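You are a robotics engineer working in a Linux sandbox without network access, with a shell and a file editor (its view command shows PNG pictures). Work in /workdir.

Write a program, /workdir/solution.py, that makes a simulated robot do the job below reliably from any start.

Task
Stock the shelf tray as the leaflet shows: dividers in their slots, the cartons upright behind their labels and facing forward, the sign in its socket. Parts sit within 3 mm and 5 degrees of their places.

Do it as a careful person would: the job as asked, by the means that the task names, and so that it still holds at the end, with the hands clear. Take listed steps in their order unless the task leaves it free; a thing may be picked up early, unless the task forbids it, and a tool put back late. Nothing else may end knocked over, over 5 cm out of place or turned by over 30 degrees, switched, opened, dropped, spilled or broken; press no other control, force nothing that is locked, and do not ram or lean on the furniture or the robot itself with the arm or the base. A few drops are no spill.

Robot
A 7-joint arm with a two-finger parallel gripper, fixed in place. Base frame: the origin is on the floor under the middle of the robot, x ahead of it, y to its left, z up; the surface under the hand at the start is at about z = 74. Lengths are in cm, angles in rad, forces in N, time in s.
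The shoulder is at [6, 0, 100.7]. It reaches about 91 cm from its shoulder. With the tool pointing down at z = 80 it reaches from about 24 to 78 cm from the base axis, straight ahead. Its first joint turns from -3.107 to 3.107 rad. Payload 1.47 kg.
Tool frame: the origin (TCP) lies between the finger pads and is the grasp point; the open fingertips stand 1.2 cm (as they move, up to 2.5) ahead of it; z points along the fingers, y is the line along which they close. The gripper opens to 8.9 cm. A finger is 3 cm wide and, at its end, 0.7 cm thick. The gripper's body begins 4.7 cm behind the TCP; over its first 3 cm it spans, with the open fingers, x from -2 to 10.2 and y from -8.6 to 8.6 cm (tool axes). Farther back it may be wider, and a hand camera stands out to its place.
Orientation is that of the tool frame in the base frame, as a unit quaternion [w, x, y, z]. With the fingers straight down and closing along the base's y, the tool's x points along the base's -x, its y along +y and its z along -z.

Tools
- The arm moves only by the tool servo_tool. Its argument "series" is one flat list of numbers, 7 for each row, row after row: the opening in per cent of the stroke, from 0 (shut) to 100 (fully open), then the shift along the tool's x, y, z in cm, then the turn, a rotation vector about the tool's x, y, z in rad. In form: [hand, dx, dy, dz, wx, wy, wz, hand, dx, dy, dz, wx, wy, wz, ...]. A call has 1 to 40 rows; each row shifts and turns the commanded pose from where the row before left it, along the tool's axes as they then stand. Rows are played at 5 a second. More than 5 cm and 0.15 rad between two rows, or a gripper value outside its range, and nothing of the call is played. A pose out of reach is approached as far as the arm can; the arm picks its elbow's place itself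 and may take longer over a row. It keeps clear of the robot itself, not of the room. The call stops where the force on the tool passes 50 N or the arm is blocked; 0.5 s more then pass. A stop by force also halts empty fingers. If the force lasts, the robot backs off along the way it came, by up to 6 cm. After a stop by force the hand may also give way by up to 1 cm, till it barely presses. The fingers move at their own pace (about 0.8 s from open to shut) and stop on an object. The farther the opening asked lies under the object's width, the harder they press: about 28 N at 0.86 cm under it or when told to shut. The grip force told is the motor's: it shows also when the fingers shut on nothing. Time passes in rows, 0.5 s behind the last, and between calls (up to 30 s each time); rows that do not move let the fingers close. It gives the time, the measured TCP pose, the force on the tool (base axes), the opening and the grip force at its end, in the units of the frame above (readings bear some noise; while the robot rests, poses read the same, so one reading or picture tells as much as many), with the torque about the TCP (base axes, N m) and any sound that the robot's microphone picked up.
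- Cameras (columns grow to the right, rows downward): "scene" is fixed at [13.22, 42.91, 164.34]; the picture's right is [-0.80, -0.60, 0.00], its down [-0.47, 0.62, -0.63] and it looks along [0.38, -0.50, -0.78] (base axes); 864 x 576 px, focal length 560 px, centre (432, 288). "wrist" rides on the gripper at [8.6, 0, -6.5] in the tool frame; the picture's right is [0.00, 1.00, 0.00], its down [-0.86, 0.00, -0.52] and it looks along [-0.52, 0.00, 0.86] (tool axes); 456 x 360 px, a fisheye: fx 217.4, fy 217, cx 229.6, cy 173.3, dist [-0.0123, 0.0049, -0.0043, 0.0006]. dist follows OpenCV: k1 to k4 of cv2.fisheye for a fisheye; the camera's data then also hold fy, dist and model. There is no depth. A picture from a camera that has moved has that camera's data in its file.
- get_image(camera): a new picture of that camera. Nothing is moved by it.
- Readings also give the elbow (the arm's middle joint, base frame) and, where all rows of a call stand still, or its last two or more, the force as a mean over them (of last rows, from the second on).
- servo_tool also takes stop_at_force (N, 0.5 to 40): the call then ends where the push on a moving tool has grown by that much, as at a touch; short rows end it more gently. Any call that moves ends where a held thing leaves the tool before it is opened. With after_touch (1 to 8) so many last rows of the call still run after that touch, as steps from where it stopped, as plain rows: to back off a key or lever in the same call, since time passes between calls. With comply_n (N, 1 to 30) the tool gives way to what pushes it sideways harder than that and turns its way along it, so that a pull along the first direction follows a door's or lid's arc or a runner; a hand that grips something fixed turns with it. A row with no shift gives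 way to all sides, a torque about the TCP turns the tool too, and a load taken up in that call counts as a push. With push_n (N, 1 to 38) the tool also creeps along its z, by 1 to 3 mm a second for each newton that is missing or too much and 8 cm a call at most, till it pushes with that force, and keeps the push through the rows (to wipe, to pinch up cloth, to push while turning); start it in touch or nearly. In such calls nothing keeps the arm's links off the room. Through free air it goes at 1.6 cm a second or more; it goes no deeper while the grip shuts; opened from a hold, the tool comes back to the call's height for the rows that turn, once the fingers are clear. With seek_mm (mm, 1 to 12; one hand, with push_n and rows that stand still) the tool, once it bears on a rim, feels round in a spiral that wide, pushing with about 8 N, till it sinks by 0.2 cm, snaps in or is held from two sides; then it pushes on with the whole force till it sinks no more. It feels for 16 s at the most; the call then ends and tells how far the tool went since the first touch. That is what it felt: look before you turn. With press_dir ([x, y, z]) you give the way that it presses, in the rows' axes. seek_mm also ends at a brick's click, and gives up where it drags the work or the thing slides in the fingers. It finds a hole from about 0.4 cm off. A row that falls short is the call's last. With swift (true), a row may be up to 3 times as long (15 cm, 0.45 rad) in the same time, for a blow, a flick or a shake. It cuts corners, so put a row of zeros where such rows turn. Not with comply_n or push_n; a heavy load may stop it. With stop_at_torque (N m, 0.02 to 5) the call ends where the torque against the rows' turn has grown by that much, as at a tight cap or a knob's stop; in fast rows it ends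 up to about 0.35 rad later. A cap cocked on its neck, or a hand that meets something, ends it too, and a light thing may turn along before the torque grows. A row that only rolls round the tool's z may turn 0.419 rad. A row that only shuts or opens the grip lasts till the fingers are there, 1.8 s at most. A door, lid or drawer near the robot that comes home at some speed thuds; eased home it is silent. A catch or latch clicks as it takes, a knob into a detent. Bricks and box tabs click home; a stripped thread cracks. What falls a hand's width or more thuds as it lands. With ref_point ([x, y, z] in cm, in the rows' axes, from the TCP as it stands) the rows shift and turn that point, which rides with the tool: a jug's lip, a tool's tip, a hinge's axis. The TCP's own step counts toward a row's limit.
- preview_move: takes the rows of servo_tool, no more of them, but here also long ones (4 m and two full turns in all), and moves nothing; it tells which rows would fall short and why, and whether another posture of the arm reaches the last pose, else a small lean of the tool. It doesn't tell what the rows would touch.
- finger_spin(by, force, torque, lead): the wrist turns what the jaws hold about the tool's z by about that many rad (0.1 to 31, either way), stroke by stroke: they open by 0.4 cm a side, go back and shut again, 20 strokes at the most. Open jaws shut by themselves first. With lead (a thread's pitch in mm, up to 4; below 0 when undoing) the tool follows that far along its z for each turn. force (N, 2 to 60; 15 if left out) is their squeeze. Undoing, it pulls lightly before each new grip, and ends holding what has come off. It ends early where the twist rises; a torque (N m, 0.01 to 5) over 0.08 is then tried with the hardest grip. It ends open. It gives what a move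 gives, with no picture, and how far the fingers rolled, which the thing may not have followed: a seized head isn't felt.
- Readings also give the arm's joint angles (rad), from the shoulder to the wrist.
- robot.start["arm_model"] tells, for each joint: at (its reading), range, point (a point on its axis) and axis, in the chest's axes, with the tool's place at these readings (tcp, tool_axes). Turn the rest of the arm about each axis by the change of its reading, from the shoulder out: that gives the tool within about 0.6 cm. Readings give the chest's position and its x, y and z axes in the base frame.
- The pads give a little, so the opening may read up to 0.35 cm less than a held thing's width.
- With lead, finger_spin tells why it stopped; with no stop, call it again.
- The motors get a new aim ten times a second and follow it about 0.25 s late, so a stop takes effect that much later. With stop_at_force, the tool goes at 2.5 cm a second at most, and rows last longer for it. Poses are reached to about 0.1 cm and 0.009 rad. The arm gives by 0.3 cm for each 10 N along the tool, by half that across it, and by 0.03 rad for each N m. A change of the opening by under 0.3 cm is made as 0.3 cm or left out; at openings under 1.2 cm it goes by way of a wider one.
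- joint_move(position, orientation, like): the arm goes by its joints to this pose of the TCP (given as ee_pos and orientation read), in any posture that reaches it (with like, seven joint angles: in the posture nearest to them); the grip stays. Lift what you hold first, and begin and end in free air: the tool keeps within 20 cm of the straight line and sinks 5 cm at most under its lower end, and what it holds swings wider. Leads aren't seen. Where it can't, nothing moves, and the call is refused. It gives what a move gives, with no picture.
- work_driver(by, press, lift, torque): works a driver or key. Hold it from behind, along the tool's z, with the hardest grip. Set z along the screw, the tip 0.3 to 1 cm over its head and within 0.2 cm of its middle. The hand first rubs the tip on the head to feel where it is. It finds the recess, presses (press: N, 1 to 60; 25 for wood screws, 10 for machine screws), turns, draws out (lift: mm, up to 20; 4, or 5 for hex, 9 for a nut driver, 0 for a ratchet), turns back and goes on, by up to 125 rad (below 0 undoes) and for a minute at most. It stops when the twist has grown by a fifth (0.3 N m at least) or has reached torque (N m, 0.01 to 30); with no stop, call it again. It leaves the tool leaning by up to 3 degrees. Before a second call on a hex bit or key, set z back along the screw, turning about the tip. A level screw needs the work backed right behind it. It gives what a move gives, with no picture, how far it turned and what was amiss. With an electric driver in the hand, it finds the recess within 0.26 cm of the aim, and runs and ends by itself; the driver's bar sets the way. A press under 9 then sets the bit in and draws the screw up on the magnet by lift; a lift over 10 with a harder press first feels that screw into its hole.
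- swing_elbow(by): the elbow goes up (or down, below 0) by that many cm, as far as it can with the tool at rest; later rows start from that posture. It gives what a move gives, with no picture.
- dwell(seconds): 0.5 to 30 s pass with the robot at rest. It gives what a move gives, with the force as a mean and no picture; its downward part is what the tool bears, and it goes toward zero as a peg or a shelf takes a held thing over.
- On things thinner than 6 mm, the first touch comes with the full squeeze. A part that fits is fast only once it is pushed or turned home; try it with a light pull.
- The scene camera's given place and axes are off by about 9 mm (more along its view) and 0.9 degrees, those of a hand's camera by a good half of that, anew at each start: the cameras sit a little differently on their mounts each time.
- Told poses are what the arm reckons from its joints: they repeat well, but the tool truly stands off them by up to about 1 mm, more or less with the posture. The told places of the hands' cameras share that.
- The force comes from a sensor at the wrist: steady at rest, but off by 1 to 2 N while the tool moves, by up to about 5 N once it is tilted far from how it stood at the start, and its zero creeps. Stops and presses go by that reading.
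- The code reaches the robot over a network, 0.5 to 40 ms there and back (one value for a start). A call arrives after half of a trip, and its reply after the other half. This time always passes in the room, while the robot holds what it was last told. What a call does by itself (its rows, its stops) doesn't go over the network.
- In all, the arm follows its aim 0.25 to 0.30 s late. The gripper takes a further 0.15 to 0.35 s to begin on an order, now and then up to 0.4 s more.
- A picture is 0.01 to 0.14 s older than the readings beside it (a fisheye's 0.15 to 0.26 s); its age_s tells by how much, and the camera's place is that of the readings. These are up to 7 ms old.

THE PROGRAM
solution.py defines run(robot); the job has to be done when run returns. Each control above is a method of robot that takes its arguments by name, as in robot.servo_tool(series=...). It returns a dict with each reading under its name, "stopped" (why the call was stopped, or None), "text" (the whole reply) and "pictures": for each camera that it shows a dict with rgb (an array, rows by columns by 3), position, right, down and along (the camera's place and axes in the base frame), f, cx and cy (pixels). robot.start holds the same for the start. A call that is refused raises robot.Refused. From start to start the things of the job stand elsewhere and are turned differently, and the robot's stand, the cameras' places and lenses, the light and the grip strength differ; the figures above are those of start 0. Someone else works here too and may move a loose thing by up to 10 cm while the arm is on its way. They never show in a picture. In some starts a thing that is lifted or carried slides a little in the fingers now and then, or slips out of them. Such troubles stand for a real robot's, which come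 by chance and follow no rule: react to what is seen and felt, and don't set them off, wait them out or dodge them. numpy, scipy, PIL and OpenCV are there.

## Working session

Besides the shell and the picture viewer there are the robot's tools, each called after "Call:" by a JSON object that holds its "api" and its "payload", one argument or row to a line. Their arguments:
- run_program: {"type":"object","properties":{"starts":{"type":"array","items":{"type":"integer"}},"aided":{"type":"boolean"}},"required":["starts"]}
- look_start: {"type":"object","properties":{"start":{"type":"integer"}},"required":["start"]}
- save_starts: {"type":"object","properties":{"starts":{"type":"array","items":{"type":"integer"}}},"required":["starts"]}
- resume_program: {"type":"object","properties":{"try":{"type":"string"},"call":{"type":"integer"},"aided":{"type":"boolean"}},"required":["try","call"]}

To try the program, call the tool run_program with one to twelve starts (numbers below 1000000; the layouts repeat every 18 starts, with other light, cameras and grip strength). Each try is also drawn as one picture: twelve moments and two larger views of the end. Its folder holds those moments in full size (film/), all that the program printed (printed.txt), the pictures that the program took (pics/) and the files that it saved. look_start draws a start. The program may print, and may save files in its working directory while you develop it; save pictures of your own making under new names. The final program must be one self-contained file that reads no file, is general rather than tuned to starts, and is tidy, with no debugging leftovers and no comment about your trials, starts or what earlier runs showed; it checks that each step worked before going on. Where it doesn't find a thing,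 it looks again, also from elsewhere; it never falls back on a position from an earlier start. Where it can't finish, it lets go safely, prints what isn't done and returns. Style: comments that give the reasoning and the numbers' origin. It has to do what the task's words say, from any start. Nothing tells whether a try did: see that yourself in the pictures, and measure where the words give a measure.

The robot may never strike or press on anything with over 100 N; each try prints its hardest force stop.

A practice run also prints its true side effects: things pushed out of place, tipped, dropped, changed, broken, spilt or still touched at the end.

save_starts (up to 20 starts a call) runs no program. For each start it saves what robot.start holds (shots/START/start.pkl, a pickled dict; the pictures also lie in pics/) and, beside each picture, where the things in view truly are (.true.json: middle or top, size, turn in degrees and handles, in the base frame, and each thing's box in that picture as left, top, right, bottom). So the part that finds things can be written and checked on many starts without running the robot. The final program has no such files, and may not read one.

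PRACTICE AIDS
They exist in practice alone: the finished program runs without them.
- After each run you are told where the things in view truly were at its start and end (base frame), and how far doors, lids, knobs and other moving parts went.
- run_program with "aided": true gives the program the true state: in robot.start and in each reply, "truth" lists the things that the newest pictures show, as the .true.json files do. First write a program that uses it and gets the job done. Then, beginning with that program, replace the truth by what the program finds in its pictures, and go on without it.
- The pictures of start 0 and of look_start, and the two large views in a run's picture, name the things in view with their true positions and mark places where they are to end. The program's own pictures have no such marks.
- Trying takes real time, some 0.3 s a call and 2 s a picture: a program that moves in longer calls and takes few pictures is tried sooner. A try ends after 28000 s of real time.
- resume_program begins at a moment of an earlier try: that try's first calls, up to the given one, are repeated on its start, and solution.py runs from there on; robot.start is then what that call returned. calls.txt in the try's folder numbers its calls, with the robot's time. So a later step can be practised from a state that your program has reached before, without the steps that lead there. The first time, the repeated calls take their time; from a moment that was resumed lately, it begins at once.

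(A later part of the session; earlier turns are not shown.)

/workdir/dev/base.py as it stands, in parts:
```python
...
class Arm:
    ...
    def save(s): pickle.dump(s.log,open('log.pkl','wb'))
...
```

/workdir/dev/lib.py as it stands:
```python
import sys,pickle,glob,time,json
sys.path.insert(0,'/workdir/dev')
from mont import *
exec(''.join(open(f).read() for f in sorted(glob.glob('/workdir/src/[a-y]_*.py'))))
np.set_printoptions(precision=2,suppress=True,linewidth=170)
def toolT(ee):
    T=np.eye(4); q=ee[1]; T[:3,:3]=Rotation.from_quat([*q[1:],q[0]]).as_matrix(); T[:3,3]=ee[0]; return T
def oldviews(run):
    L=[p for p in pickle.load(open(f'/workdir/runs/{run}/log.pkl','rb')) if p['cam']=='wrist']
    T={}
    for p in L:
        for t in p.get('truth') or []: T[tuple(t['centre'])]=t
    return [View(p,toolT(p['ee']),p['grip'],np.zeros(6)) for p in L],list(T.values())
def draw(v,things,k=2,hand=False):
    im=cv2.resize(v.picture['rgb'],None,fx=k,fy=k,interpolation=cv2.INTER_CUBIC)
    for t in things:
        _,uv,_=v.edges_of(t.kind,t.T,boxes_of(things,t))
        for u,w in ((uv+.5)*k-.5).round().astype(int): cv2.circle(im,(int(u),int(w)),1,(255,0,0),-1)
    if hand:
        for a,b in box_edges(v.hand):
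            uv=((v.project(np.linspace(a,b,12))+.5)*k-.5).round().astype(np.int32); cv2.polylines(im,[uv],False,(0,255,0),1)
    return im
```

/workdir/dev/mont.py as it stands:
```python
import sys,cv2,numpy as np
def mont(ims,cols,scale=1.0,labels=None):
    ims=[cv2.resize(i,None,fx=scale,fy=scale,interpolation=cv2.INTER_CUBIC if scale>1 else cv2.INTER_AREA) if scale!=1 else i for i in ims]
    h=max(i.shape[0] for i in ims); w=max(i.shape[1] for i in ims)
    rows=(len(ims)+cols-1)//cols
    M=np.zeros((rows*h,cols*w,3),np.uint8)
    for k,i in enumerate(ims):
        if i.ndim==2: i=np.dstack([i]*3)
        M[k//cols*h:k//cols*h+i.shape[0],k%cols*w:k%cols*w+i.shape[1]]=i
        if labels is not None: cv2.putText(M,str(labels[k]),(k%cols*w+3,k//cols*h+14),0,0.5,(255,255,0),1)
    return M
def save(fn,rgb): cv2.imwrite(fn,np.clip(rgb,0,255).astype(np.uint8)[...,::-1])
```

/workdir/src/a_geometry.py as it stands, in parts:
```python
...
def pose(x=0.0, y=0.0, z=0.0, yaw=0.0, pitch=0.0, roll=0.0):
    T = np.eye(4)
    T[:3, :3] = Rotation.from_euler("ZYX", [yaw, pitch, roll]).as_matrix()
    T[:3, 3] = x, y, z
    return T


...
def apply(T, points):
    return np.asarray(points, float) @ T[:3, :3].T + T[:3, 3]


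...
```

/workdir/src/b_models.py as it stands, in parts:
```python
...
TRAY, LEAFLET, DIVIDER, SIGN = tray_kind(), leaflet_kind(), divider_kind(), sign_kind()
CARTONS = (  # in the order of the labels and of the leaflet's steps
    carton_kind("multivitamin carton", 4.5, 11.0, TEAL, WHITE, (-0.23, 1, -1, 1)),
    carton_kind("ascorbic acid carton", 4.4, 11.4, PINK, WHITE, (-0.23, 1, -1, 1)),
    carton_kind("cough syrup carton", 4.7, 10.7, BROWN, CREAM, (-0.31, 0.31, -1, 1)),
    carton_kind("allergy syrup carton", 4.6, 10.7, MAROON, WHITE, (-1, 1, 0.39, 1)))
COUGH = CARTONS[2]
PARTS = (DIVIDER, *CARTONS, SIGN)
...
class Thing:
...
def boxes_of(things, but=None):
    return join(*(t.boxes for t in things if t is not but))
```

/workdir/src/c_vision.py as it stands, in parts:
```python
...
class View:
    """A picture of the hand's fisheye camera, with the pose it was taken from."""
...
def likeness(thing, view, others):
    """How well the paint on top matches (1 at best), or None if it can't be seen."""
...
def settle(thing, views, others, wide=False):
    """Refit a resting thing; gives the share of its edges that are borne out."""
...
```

Call:
{"api": "run_program", "payload": {
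  "starts": [1,2,3,5],
  "aided": true
}}

```text
start 1: the program ran to its end; ended at 866 s after 488 calls; force stops 0; side effects: none; picture: runs/009_start1/film.png
truly, at the start (base frame, cm): shelf divider middle [35.6, 31.9, 77.0], turned -82.0 degrees; shelf divider middle [38.5, 36.1, 77.0], turned -91.0 degrees; shelf divider middle [37.1, 43.5, 77.0], turned -102.0 degrees; shelf divider middle [36.9, -9.9, 77.0], turned -99.0 degrees; shelf divider middle [35.5, -17.5, 77.0], turned -79.0 degrees; multivitamin carton middle [60.4, -12.4, 79.5], turned 47.0 degrees; multivitamin carton middle [51.0, 29.3, 79.5], turned -81.0 degrees; multivitamin carton middle [72.0, 43.4, 79.5], turned -95.0 degrees; ascorbic acid carton middle [53.2, 50.2, 79.7], turned -59.0 degrees; ascorbic acid carton middle [60.5, -22.4, 79.7], turned 9.0 degrees; ascorbic acid carton middle [51.4, -11.5, 79.7], turned -102.0 degrees; cough syrup carton middle [51.7, 40.4, 79.3], turned 17.0 degrees; cough syrup carton middle [69.6, -25.8, 79.3], turned -82.0 degrees; cough syrup carton middle [60.4, -34.1, 79.3], turned -162.0 degrees; allergy syrup carton middle [67.0, 36.0, 79.3], turned -116.0 degrees; allergy syrup carton middle [51.8, -23.6, 79.3], turned 7.0 degrees
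truly, at the end (base frame, cm): shelf divider middle [51.0, -2.9, 77.6], turned -90.0 degrees; shelf divider middle [51.0, 22.8, 77.6], turned -90.0 degrees; shelf divider middle [51.0, 10.0, 77.6], turned -90.0 degrees; shelf divider middle [51.1, 16.4, 77.6], turned -90.0 degrees; shelf divider middle [51.1, 3.5, 77.6], turned -90.0 degrees; multivitamin carton middle [46.0, 19.6, 80.1], turned -90.0 degrees; multivitamin carton middle [56.1, 19.6, 80.1], turned -90.0 degrees; multivitamin carton middle [51.1, 19.7, 80.1], turned -91.0 degrees; ascorbic acid carton middle [51.1, 13.3, 80.3], turned -90.0 degrees; ascorbic acid carton middle [56.1, 13.2, 80.3], turned -90.0 degrees; ascorbic acid carton middle [46.1, 13.4, 80.3], turned -90.0 degrees; cough syrup carton middle [46.1, 6.8, 79.9], turned -90.0 degrees; cough syrup carton middle [51.1, 6.9, 79.9], turned -90.0 degrees; cough syrup carton middle [55.9, 6.8, 79.9], turned -90.0 degrees; allergy syrup carton middle [51.0, 0.4, 79.9], turned -91.0 degrees; allergy syrup carton middle [46.2, 0.2, 79.9], turned -91.0 degrees

start 2: the program ran to its end; ended at 384 s after 246 calls; force stops 0; side effects: none; picture: runs/009_start2/film.png
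truly, at the start (base frame, cm): shelf divider middle [41.6, 27.4, 77.0], turned -90.0 degrees; shelf divider middle [48.6, 30.8, 77.0], turned -89.0 degrees; shelf divider middle [41.6, 23.1, 77.0], turned -81.0 degrees; shelf divider middle [45.8, -17.0, 77.0], turned -94.0 degrees; shelf divider middle [52.6, -22.1, 77.0], turned -96.0 degrees; multivitamin carton middle [68.1, -19.0, 79.5], turned 79.0 degrees; multivitamin carton middle [55.9, 23.9, 79.5], turned -82.0 degrees; multivitamin carton middle [76.8, 42.5, 79.5], turned -75.0 degrees; ascorbic acid carton middle [52.2, 49.1, 79.7], turned -50.0 degrees; ascorbic acid carton middle [68.9, -27.6, 79.7], turned -18.0 degrees; ascorbic acid carton middle [59.5, -16.3, 79.7], turned -101.0 degrees; cough syrup carton middle [56.9, 38.3, 79.3], turned 7.0 degrees; cough syrup carton middle [68.3, -38.8, 79.3], turned -122.0 degrees; cough syrup carton middle [54.3, -38.1, 79.3], turned -164.0 degrees; allergy syrup carton middle [69.1, 39.9, 79.3], turned -124.0 degrees; allergy syrup carton middle [54.5, -28.6, 79.3], turned -98.0 degrees
truly, at the end (base frame, cm): shelf divider middle [56.0, -1.4, 77.6], turned -90.0 degrees; shelf divider middle [56.0, -7.8, 77.6], turned -90.0 degrees; shelf divider middle [56.0, 5.0, 77.6], turned -90.0 degrees; shelf divider middle [56.0, 11.4, 77.6], turned -90.0 degrees; shelf divider middle [56.0, 17.8, 77.6], turned -90.0 degrees; multivitamin carton middle [68.1, -19.0, 79.5], turned 79.0 degrees; multivitamin carton middle [55.9, 23.9, 79.5], turned -82.0 degrees; multivitamin carton middle [76.8, 42.5, 79.5], turned -75.0 degrees; ascorbic acid carton middle [52.2, 49.1, 79.7], turned -50.0 degrees; ascorbic acid carton middle [68.9, -27.6, 79.7], turned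 -18.0 degrees; ascorbic acid carton middle [59.5, -16.3, 79.7], turned -101.0 degrees; cough syrup carton middle [56.9, 38.3, 79.3], turned 7.0 degrees; cough syrup carton middle [68.3, -38.8, 79.3], turned -122.0 degrees; cough syrup carton middle [54.3, -38.1, 79.3], turned -164.0 degrees; allergy syrup carton middle [69.1, 39.9, 79.3], turned -124.0 degrees; allergy syrup carton middle [54.5, -28.6, 79.3], turned -98.0 degrees
the divider has slid too far in the fingers
a divider was not found
a divider was not found

start 3: the program ran to its end; ended at 834 s after 492 calls; force stops 0; side effects: none; picture: runs/009_start3/film.png
truly, at the start (base frame, cm): shelf divider middle [41.3, 31.2, 77.0], turned -102.0 degrees; shelf divider middle [39.6, 36.6, 77.0], turned -90.0 degrees; shelf divider middle [37.4, 40.9, 77.0], turned -89.0 degrees; shelf divider middle [39.4, -11.7, 77.0], turned -97.0 degrees; shelf divider middle [38.8, -16.0, 77.0], turned -90.0 degrees; multivitamin carton middle [60.9, -10.4, 79.5], turned 95.0 degrees; multivitamin carton middle [53.7, 29.5, 79.5], turned -80.0 degrees; multivitamin carton middle [66.3, 50.4, 79.5], turned -112.0 degrees; ascorbic acid carton middle [44.9, 46.5, 79.7], turned -93.0 degrees; ascorbic acid carton middle [60.4, -26.8, 79.7], turned 177.0 degrees; ascorbic acid carton middle [53.6, -11.4, 79.7], turned 82.0 degrees; cough syrup carton middle [52.7, 41.6, 79.3], turned 1.0 degrees; cough syrup carton middle [68.8, -29.5, 79.3], turned -143.0 degrees; cough syrup carton middle [45.6, -29.1, 79.3], turned 171.0 degrees; allergy syrup carton middle [67.5, 41.7, 79.3], turned -73.0 degrees; allergy syrup carton middle [52.4, -21.3, 79.3], turned -100.0 degrees
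truly, at the end (base frame, cm): shelf divider middle [50.9, 16.3, 77.6], turned 90.0 degrees; shelf divider middle [51.0, 10.0, 77.6], turned 90.0 degrees; shelf divider middle [51.0, 3.5, 77.6], turned -90.0 degrees; shelf divider middle [50.9, -2.8, 77.6], turned -90.0 degrees; shelf divider middle [51.0, 22.7, 77.6], turned 90.0 degrees; multivitamin carton middle [46.1, 19.5, 80.1], turned -90.0 degrees; multivitamin carton middle [56.0, 19.5, 80.1], turned -90.0 degrees; multivitamin carton middle [51.0, 19.6, 80.1], turned -90.0 degrees; ascorbic acid carton middle [51.0, 13.1, 80.3], turned -90.0 degrees; ascorbic acid carton middle [56.0, 13.0, 80.3], turned -90.0 degrees; ascorbic acid carton middle [46.0, 13.1, 80.3], turned -90.0 degrees; cough syrup carton middle [55.9, 6.7, 79.9], turned -91.0 degrees; cough syrup carton middle [68.8, -29.5, 79.3], turned -143.0 degrees; cough syrup carton middle [46.1, 6.8, 79.9], turned -91.0 degrees; allergy syrup carton middle [67.5, 41.7, 79.3], turned -73.0 degrees; allergy syrup carton middle [52.4, -21.3, 79.3], turned -100.0 degrees
the multivitamin carton does not stand where it was put
the cough syrup carton is not where it was
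the cough syrup carton is not where it was

start 5: the program ran to its end; ended at 679 s after 409 calls; force stops 0; side effects: none; picture: runs/009_start5/film.png
truly, at the start (base frame, cm): shelf divider middle [38.2, 13.6, 77.0], turned -85.0 degrees; shelf divider middle [44.7, 21.4, 77.0], turned -95.0 degrees; shelf divider middle [39.7, 27.9, 77.0], turned -97.0 degrees; shelf divider middle [37.1, -23.8, 77.0], turned -83.0 degrees; shelf divider middle [40.8, -35.1, 77.0], turned -83.0 degrees; multivitamin carton middle [61.4, -27.1, 79.5], turned 85.0 degrees; multivitamin carton middle [52.9, 14.4, 79.5], turned -75.0 degrees; multivitamin carton middle [68.0, 32.9, 79.5], turned 140.0 degrees; ascorbic acid carton middle [61.1, 38.7, 79.7], turned -90.0 degrees; ascorbic acid carton middle [73.3, -33.1, 79.7], turned -64.0 degrees; ascorbic acid carton middle [50.6, -27.2, 79.7], turned -93.0 degrees; cough syrup carton middle [52.6, 27.5, 79.3], turned 10.0 degrees; cough syrup carton middle [58.9, -46.9, 79.3], turned -94.0 degrees; cough syrup carton middle [51.5, -45.3, 79.3], turned -154.0 degrees; allergy syrup carton middle [60.8, 25.2, 79.3], turned -110.0 degrees; allergy syrup carton middle [58.6, -34.3, 79.3], turned -72.0 degrees
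truly, at the end (base frame, cm): shelf divider middle [51.1, -5.0, 77.6], turned -90.0 degrees; shelf divider middle [51.1, -17.8, 77.6], turned -90.0 degrees; shelf divider middle [51.0, 7.8, 77.6], turned -90.0 degrees; shelf divider middle [51.0, 1.4, 77.6], turned 90.0 degrees; shelf divider middle [51.0, -11.4, 77.6], turned -90.0 degrees; multivitamin carton middle [46.1, 4.5, 80.1], turned -90.0 degrees; multivitamin carton middle [56.1, 4.7, 80.1], turned -90.0 degrees; multivitamin carton middle [51.1, 4.7, 80.1], turned -90.0 degrees; ascorbic acid carton middle [46.0, -2.0, 80.3], turned -90.0 degrees; ascorbic acid carton middle [51.7, -1.6, 80.3], turned -90.0 degrees; ascorbic acid carton middle [56.1, -1.7, 80.3], turned -90.0 degrees; cough syrup carton middle [52.6, 27.5, 79.3], turned 10.0 degrees; cough syrup carton middle [58.9, -46.9, 79.3], turned -94.0 degrees; cough syrup carton middle [51.5, -45.3, 79.3], turned -154.0 degrees; allergy syrup carton middle [60.8, 25.2, 79.3], turned -110.0 degrees; allergy syrup carton middle [58.6, -34.3, 79.3], turned -72.0 degrees
the ascorbic acid carton does not stand where it was put
the ascorbic acid carton is not where it was
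a ascorbic acid carton was not found
```

```bash
cd /workdir; for r in runs/009*; do echo $r; grep -e TROUBLE -e SOUND -e END -e 'lower False' -e Error $r/log.txt | cut -c1-230; grep -c MOVE $r/log.txt; done; grep swing runs/009_start1/log.txt | head -5
```

```text
runs/009_start1
[488 t=866 cpu=45] END
19
runs/009_start2
[103 t=182 cpu=33]   lower False [0.06 0.01 2.37]
[175 t=297 cpu=37] TROUBLE the divider has slid too far in the fingers
[212 t=341 cpu=45] TROUBLE a divider was not found
[246 t=384 cpu=52] TROUBLE a divider was not found
[246 t=384 cpu=52] END
5
runs/009_start3
[242 t=434 cpu=33]   lower False [0.05 0.09 0.48]
[257 t=448 cpu=34] TROUBLE the multivitamin carton does not stand where it was put
[395 t=682 cpu=39] TROUBLE the cough syrup carton is not where it was
[492 t=834 cpu=42] TROUBLE the cough syrup carton is not where it was
[492 t=834 cpu=42] END
16
runs/009_start5
[79 t=146 cpu=23]   lower False [-0.06  0.05  2.48]
[324 t=557 cpu=30] TROUBLE the ascorbic acid carton does not stand where it was put
[371 t=623 cpu=32] TROUBLE the ascorbic acid carton is not where it was
[409 t=679 cpu=39] TROUBLE a ascorbic acid carton was not found
[409 t=679 cpu=39] END
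12
[3 t=14 cpu=0]    swing [46.36, -38.9, 103.08] [-0.24 -0.11 -0.53  2.21 -0.12  0.41  0.08] None
[31 t=44 cpu=1]    swing [34.21, -31.22, 103.03] [-0.63 -0.31 -0.18  2.21 -0.07  1.1   0.05] None
[35 t=72 cpu=21]    swing [49.2, 8.31, 96.07] [-0.51  0.04  0.75  2.   -0.11  1.27  2.72] None
[39 t=77 cpu=21]    swing [52.16, 7.52, 96.11] [-0.5  -0.02  0.73  2.09 -0.18  1.05  1.54] None
[43 t=82 cpu=21]    swing [53.96, 10.0, 96.07] [-0.43 -0.05  0.64  2.15 -0.01  0.86  0.21] None
```

```bash
cd /workdir
cat > lg.sh <<'E'
#!/bin/bash
# lg.sh run from to [pattern to drop]
awk -v a=$2 -v b=$3 -F'[][ ]' '$2+0>=a && $2+0<=b' /workdir/runs/$1/log.txt | grep -v -E "${4:-XXXX}" | sed -e 's/ cpu=[0-9]*//' -e 's/ q \[.*\] / /' | cut -c1-${5:-150}
E
chmod +x lg.sh; ./lg.sh 009_start2 164 180; echo; ./lg.sh 009_start3 234 257; echo; ./lg.sh 009_start3 390 395;echo; ./lg.sh 009_start5 306 324;  ./lg.sh 009_start5 354 372 servo; grep swing runs/009_start1/log.txt | sed -n '6,14p'
```

```text
[164 t=276]   view 32
[164 t=276]   score divid 0 0.63 (55.91,-7.87,74.60 y-0.1 l0.0) err[-0.09 -0.07  0.   -0.06]
[164 t=276]   placed (4, array([-0.02, -0.06]))
[164 t=276] MOVE divider (52.51,-22.12,74.00 y-5.7 l0.0) -> (0.00,12.80,0.60 y-0.0 l0.0) cost 3.75 open 3.4 grasp (-4.00,0.00,6.09 y0.0 l0.0)
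[165 t=278]    servo 8  [48.56, -21.76, 86.26] f [0.8, 0.2, -0.2] g 1.72 0.0  
[166 t=280]    servo 1  [48.56, -21.75, 86.26] f [0.6, 0.2, -0.2] g 3.41 0.1  
[168 t=281]   view 33
[168 t=281]   score divid 0 0.76 (52.43,-22.18,74.00 y-5.7 l0.0) err[-0.17 -0.08  0.    0.29]
[169 t=282]    servo 3  [48.49, -21.87, 84.2] f [0.5, 0.1, -0.1] g 3.41 0.2  
[170 t=287]    servo 21 F [48.47, -21.77, 80.26] f [0.6, 0.2, 0.0] g 3.41 0.0  
[171 t=288]    servo 1  [48.47, -21.77, 80.26] f [0.4, 0.1, 0.1] g 1.21 25.3  
[172 t=296]    servo 32  [52.01, 17.76, 87.08] f [0.5, 0.0, -0.7] g 1.21 25.4  
[173 t=296]    swing [52.03, 17.75, 87.12] [-0.02  0.21  0.41  2.09 -0.1   0.86  0.45] None
[175 t=297]   view 34
[175 t=297]   inhand 0.77 [-0.52  0.08 -0.49] [ 3.17 -3.58  0.07] err[-0.82  0.15  0.2  -0.2 ]
[175 t=297] TROUBLE the divider has slid too far in the fingers
[176 t=299]    servo 1  [52.03, 17.75, 87.12] f [0.5, 0.1, -0.1] g 1.72 0.1  
[177 t=301]    servo 6  [52.01, 17.68, 94.16] f [0.3, 0.1, -0.2] g 1.72 0.0  
[178 t=307]    servo 27  [50.99, -33.48, 103.14] f [-0.5, 0.5, 0.1] g 1.72 0.0  
[179 t=308]    servo 1  [50.98, -33.45, 103.14] f [-0.3, 0.6, 0.0] g 8.89 0.1  

[234 t=422]   view 44
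[234 t=422]   inhand 0.98 [-0.08  0.01  0.05] [0.62 1.84 1.64] err[-0.1   0.06 -0.11 -1.07]
[235 t=423]    servo 1  [52.5, 31.95, 89.22] f [2.2, 1.0, -0.8] g 4.48 21.2  
[236 t=429]    servo 23 F [52.55, 31.93, 84.72] f [2.4, 0.6, -0.5] g 4.48 21.2  
[238 t=430]   view 45
[238 t=430]   inhand 0.93 [ 0.27 -0.   -0.32] [0.64 0.06 0.23] err[-0.1   0.04  0.37 -0.93]
[239 t=430]    servo 1  [52.58, 31.87, 84.79] f [2.0, 0.7, -0.7] g 4.48 21.1  
[240 t=431]    servo 1  [52.58, 31.87, 84.79] f [2.0, 0.7, -0.8] g 4.48 21.1  
[241 t=432]    servo 1  [52.5, 31.96, 84.86] f [2.3, 0.8, -0.4] g 4.48 20.9  
[242 t=434]    servo 7 F [52.56, 32.01, 84.25] f [2.5, 0.7, 1.6] g 4.48 20.9 stopped in row 6: the force on the tool changed by as much as was asked; 
[242 t=434]   lower False [0.05 0.09 0.48]
[243 t=435]    servo 2  [52.48, 31.98, 85.66] f [2.3, 0.5, -0.8] g 4.48 20.6  
[245 t=436]   view 46
[245 t=436]   inhand 1.00 [-0.28 -0.02  0.33] [-0.85 -0.08 -0.62] err[-0.02  0.03 -0.17 -0.85]
[246 t=437]    servo 1  [52.43, 31.85, 85.7] f [2.5, 0.8, -0.5] g 4.48 20.9  
[247 t=437]    servo 1  [52.49, 31.99, 85.67] f [2.5, 0.9, -0.8] g 4.48 20.7  
[248 t=439]    servo 6 F [52.48, 31.94, 84.68] f [2.3, 0.4, -0.5] g 4.48 21.3  
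[250 t=440]   view 47
[250 t=440]   inhand 0.98 [-0.06  0.01  0.03] [1.87 0.05 1.33] err[-0.28 -0.03 -0.16 -0.41]
[251 t=441]    servo 1  [52.43, 31.96, 84.7] f [2.3, 0.6, 0.0] g 4.48 20.7  
[252 t=442]    servo 1  [52.44, 31.95, 84.68] f [2.5, 0.8, 0.0] g 4.48 20.9  
[253 t=444]    servo 5 F [52.48, 31.97, 84.25] f [1.8, 0.8, 1.5] g 4.48 21.0 stopped in row 5: the force on the tool changed by as much as was asked; 
[253 t=444]   lower True [-0.01  0.04 -0.  ]
[254 t=445]    servo 1  [52.48, 31.97, 84.26] f [2.4, 1.0, 1.5] g 5.04 0.5  
[255 t=447]    servo 6  [52.41, 31.96, 91.27] f [2.2, 0.5, 1.4] g 5.04 0.1  
[257 t=448]   view 48
[257 t=448]   score multi 0 0.27 (52.64,32.25,74.00 y3.5 l0.0) err[-0.56 -0.15  0.    2.51]
[257 t=448] TROUBLE the multivitamin carton does not stand where it was put

[390 t=675]   view 74
[390 t=675]   score ascor 0 0.57 (51.08,13.12,74.60 y-0.4 l0.0) err[ 0.08  0.02  0.   -0.36]
[390 t=675]   placed (2, array([0.06, 0.05]))
[390 t=675] MOVE cough syrup carton (52.78,41.51,74.00 y90.6 l0.0) -> (4.93,-3.20,0.60 y0.0 l0.0) cost 0.20 open 6.9 grasp (0.00,-0.00,9.91 y-90.0 l0.
[391 t=678]    servo 14  [52.86, 41.45, 89.87] f [0.1, -0.5, 1.7] g 4.91 0.0  
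[392 t=680]    swing [52.9, 41.49, 89.9] [ 0.61  0.59  0.15  1.42 -0.09  1.13  0.77] None
[393 t=681]    servo 1  [52.89, 41.5, 89.89] f [0.2, -0.3, 1.6] g 6.92 0.0  
[395 t=682]   view 75
[395 t=682]   score cough 0 0.30 (52.77,41.54,74.00 y91.4 l0.0) err[ 0.07 -0.06  0.05  0.38]
[395 t=682] TROUBLE the cough syrup carton is not where it was

[307 t=524]   view 58
[307 t=524]   score ascor 0 0.72 (73.44,-33.08,74.00 y25.8 l0.0) err[ 0.14  0.02  0.   -0.19]
[308 t=526]    servo 3  [72.89, -33.4, 89.25] f [0.1, 0.3, 0.3] g 6.63 0.0  
[309 t=530]    servo 21 F [72.85, -33.34, 85.26] f [0.2, 0.7, 0.1] g 6.63 0.1  
[310 t=532]    servo 1  [72.85, -33.34, 85.27] f [0.1, 1.3, 0.5] g 4.35 18.2  
[311 t=538]    servo 26  [50.44, -1.74, 99.92] f [0.1, 0.7, -1.3] g 4.35 18.1  
[312 t=539]    swing [50.5, -1.83, 99.94] [-0.26 -0.47  0.24  2.65  0.35  0.35 -0.3 ] None
[314 t=540]   view 59
[314 t=540]   inhand 0.98 [-0.2   0.07  0.12] [ 0.06  0.67 -0.02] err[ 0.05 -0.1  -0.2   0.13]
[315 t=541]    servo 1  [50.49, -1.72, 100.05] f [0.2, 0.8, -1.3] g 4.35 18.1  
[316 t=549]    servo 40 F [50.55, -1.79, 86.94] f [0.1, 1.0, -1.3] g 4.35 18.2  
[318 t=550]   view 60
[318 t=550]   inhand 0.93 [-0.1   0.07  0.15] [-0.32 -3.57 -1.16] err[-0.32 -0.22 -0.35  0.85]
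[319 t=551]    servo 1  [50.57, -1.68, 87.23] f [-0.1, 0.5, -1.1] g 4.35 18.6  
[320 t=553]    servo 6 F [50.59, -1.68, 86.17] f [0.0, 0.4, -1.5] g 4.35 18.3  
[320 t=553]   lower True [ 0.02 -0.03 -0.1 ]
[321 t=554]    servo 1  [50.59, -1.68, 86.18] f [-0.2, 0.8, 0.0] g 4.93 0.2  
[322 t=556]    servo 6  [50.54, -1.73, 93.11] f [0.1, 0.8, 0.3] g 4.93 0.1  
[324 t=557]   view 61
[324 t=557]   score ascor 0 0.24 (51.22,-1.65,74.60 y-0.1 l0.0) err[-0.48 -0.05  0.   -0.08]
[324 t=557] TROUBLE the ascorbic acid carton does not stand where it was put
[354 t=591]   view 69
[357 t=594]   view 70
[359 t=597]    swing [37.9, -27.19, 103.38] [-0.3  -0.34 -0.35  2.2  -0.14  1.12  0.12] None
[361 t=598]   view 71
[361 t=598]   score ascor 0 0.38 (50.80,-1.67,74.60 y3.1 l0.0) 
[363 t=609]    swing [53.46, -46.52, 95.37] [-0.56  0.78 -0.41  1.    0.28  1.41  2.31] None
[365 t=610]   view 72
[365 t=610] SURVEY tray (51.14,-5.06,74.00 y0.0 l0.0) mount [ 0.23 -0.03  0.19] [-0.72  0.1  -0.22] missing [] 
[365 t=610] MOVE ascorbic acid carton (50.80,-1.67,74.60 y3.1 l0.0) -> (0.00,3.20,0.60 y-0.0 l0.0) cost 2.15 open 5.0 grasp (0.00,0.00,10.64 y0.0 l0.0
[371 t=623]   view 73
[371 t=623]   score ascor 0 0.23 (50.75,-1.68,74.60 y1.9 l0.0) err[-0.95 -0.08  0.    1.87]
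[371 t=623] TROUBLE the ascorbic acid carton is not where it was
[47 t=88 cpu=21]    swing [52.18, 12.57, 96.06] [-0.34 -0.03  0.55  2.12  0.2   0.97 -1.12] None
[51 t=93 cpu=21]    swing [49.17, 11.75, 96.11] [-0.31  0.02  0.52  2.02  0.14  1.21 -2.29] None
[57 t=116 cpu=30]    swing [36.71, -9.75, 85.43] [-0.74 -0.35  0.46  2.72  0.22  0.76 -0.33] None
[65 t=129 cpu=31]    swing [50.98, 16.4, 86.16] [-0.41  0.24  0.79  2.15 -0.23  0.84  0.52] None
[80 t=153 cpu=33]    swing [37.03, 43.43, 85.41] [ 0.55  0.38  0.44  1.93 -0.2   0.88  1.29] None
[101 t=190 cpu=34]    swing [35.02, -17.54, 85.31] [-0.15 -0.38 -0.5   2.8  -0.04  0.55 -0.78] None
[122 t=225 cpu=35]    swing [35.51, 31.95, 85.36] [ 0.35  0.07  0.48  2.33 -0.04  0.77  0.72] None
[145 t=263 cpu=36]    swing [34.05, 36.15, 85.26] [ 0.43  0.08  0.53  2.35 -0.36  0.64  1.25] None
[199 t=358 cpu=38]    swing [45.96, 19.62, 93.88] [-0.09 -0.06  0.54  2.18  0.04  1.01  0.43] None
```

```bash
cd /workdir; cat >> dev/lib.py <<'E'
KINDS={k.name:k for k in (TRAY,LEAFLET)+PARTS}
_C={}
def load(run):
    if run not in _C: _C[run]=pickle.load(open(f'/workdir/runs/{run}/views.pkl','rb'))
    return _C[run]
def getview(run,i):
    d=load(run)['views'][i]; v=View(d['pic'],d['tool'],d['opening'],d['mount']); v.d=d
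    v.things=[Thing(KINDS[n],T.copy(),KINDS[n].rests[r]) for n,T,r in d['state']]; return v
def show(items,cols=3,k=1,overlay=False,fn='/workdir/pics/a.png'):
    ims=[]
    for run,i in items:
        v=getview(run,i); ims.append(draw(v,v.things if overlay else [],k)[:int(310*k)])
    save(fn,mont(ims,cols,1,[f'{r[-7:]} {i}' for r,i in items]))
E
cat > dev/t5.py <<'E'
from lib import *
show([('009_start2',34),('009_start3',45),('009_start3',48),('009_start3',75),('009_start5',60),('009_start5',61)],3,1.3)
E
python dev/t5.py
```

```text
(no output)
```

View /workdir/pics/a.png

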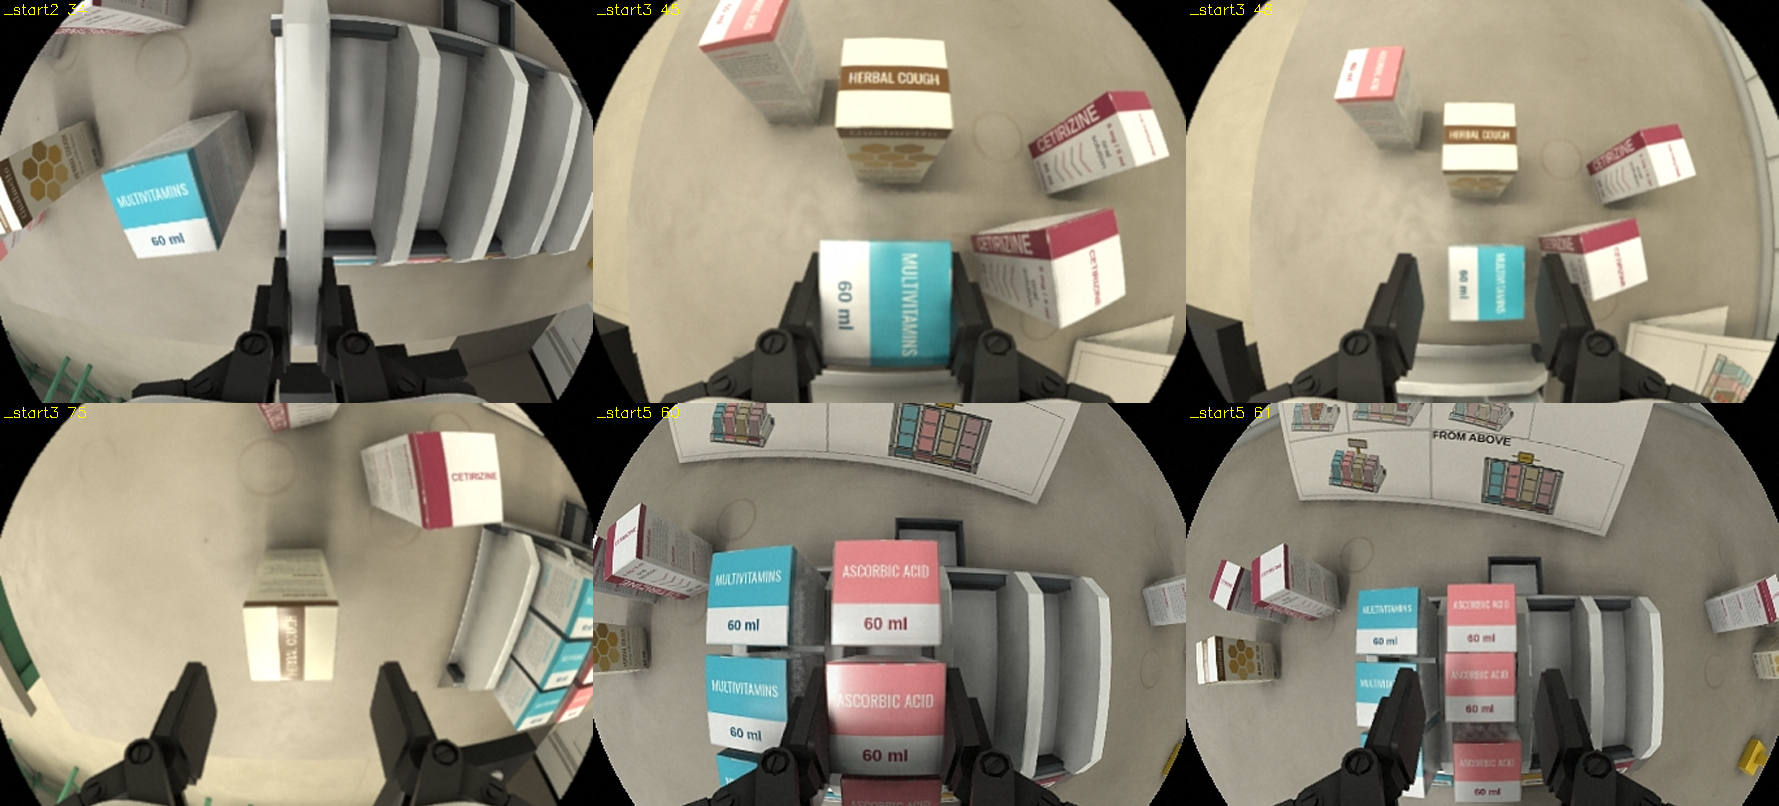

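```bash
cd /workdir; cat > dev/t6.py <<'E'
from lib import *
R=[]
for run in ['008_start0','009_start1','009_start3','009_start5','009_start2']:
    for i,d in enumerate(load(run)['views']):
        if i<15 or d['tool'][2,3]>100: continue
        v=getview(run,i)
        for t in v.things[2:]:
            if np.linalg.norm(t.xy-d['tool'][:2,3])>15 or t.T[2,3]>74.1: continue
            c=apply(t.T,(0,0,t.kind.size[2]/2))
            if not any(t.kind.name in q['name'] and np.linalg.norm(c-q['centre'])<.4 for q in d['truth'] or []): continue
            o=boxes_of(v.things,t); p=likeness(t,v,o)
            if p is None: continue
            T0=t.T; s=settle(t,[v],o); t.T=T0
            alt=max(likeness(Thing(t.kind,T0@pose(yaw=a)),v,o) or 0 for a in ((np.pi/2,-np.pi/2,np.pi) if t.kind in CARTONS and t.kind is not COUGH else (np.pi/2,)))
            m=Thing(t.kind,pose(1.5,-1,0)@T0@pose(yaw=.2)); ms=settle(m,[v],o); mp=likeness(m,v,o) or 0
            R.append((PARTS.index(t.kind),s,p,alt,ms,mp))
R=np.array(R)
for k in range(5):
    r=R[R[:,0]==k]; print(PARTS[k].name[:6],len(r),'share',np.percentile(r[:,1],[0,5,50]),'paint',np.percentile(r[:,2],[0,5,50]),'alt',np.percentile(r[:,3],[50,100]),'moved share',np.percentile(r[:,4],[50,95,100]),'paint',np.percentile(r[:,5],[50,95,100]))
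E
python dev/t6.py; grep -h inhand runs/009_start{1,3,5}/log.txt | awk -F'[][]' '{split($4,a," "); if (a[3]>0.25||a[3]<-0.25) print}' | cut -c1-130
```

```text
divide 43 share [0.66 0.74 0.88] paint [0.5  0.63 0.8 ] alt [0.01 0.14] moved share [0.15 0.27 0.3 ] paint [0.07 0.24 0.29]
multiv 30 share [0.56 0.65 0.82] paint [0.78 0.81 0.91] alt [0.68 0.76] moved share [0.24 0.34 0.4 ] paint [0.45 0.57 0.61]
ascorb 32 share [0.61 0.66 0.81] paint [0.81 0.83 0.9 ] alt [0.53 0.59] moved share [0.21 0.35 0.39] paint [0.32 0.48 0.5 ]
cough  34 share [0.55 0.64 0.76] paint [0.43 0.56 0.78] alt [0.14 0.19] moved share [0.24 0.37 0.4 ] paint [-0.34  0.    0.06]
allerg 25 share [0.62 0.72 0.82] paint [0.71 0.8  0.89] alt [0.23 0.42] moved share [0.24 0.32 0.47] paint [0.05 0.27 0.56]
[238 t=430 cpu=33]   inhand 0.93 [ 0.27 -0.   -0.32] [0.64 0.06 0.23] err[-0.1   0.04  0.37 -0.93]
[245 t=436 cpu=34]   inhand 1.00 [-0.28 -0.02  0.33] [-0.85 -0.08 -0.62] err[-0.02  0.03 -0.17 -0.85]
```

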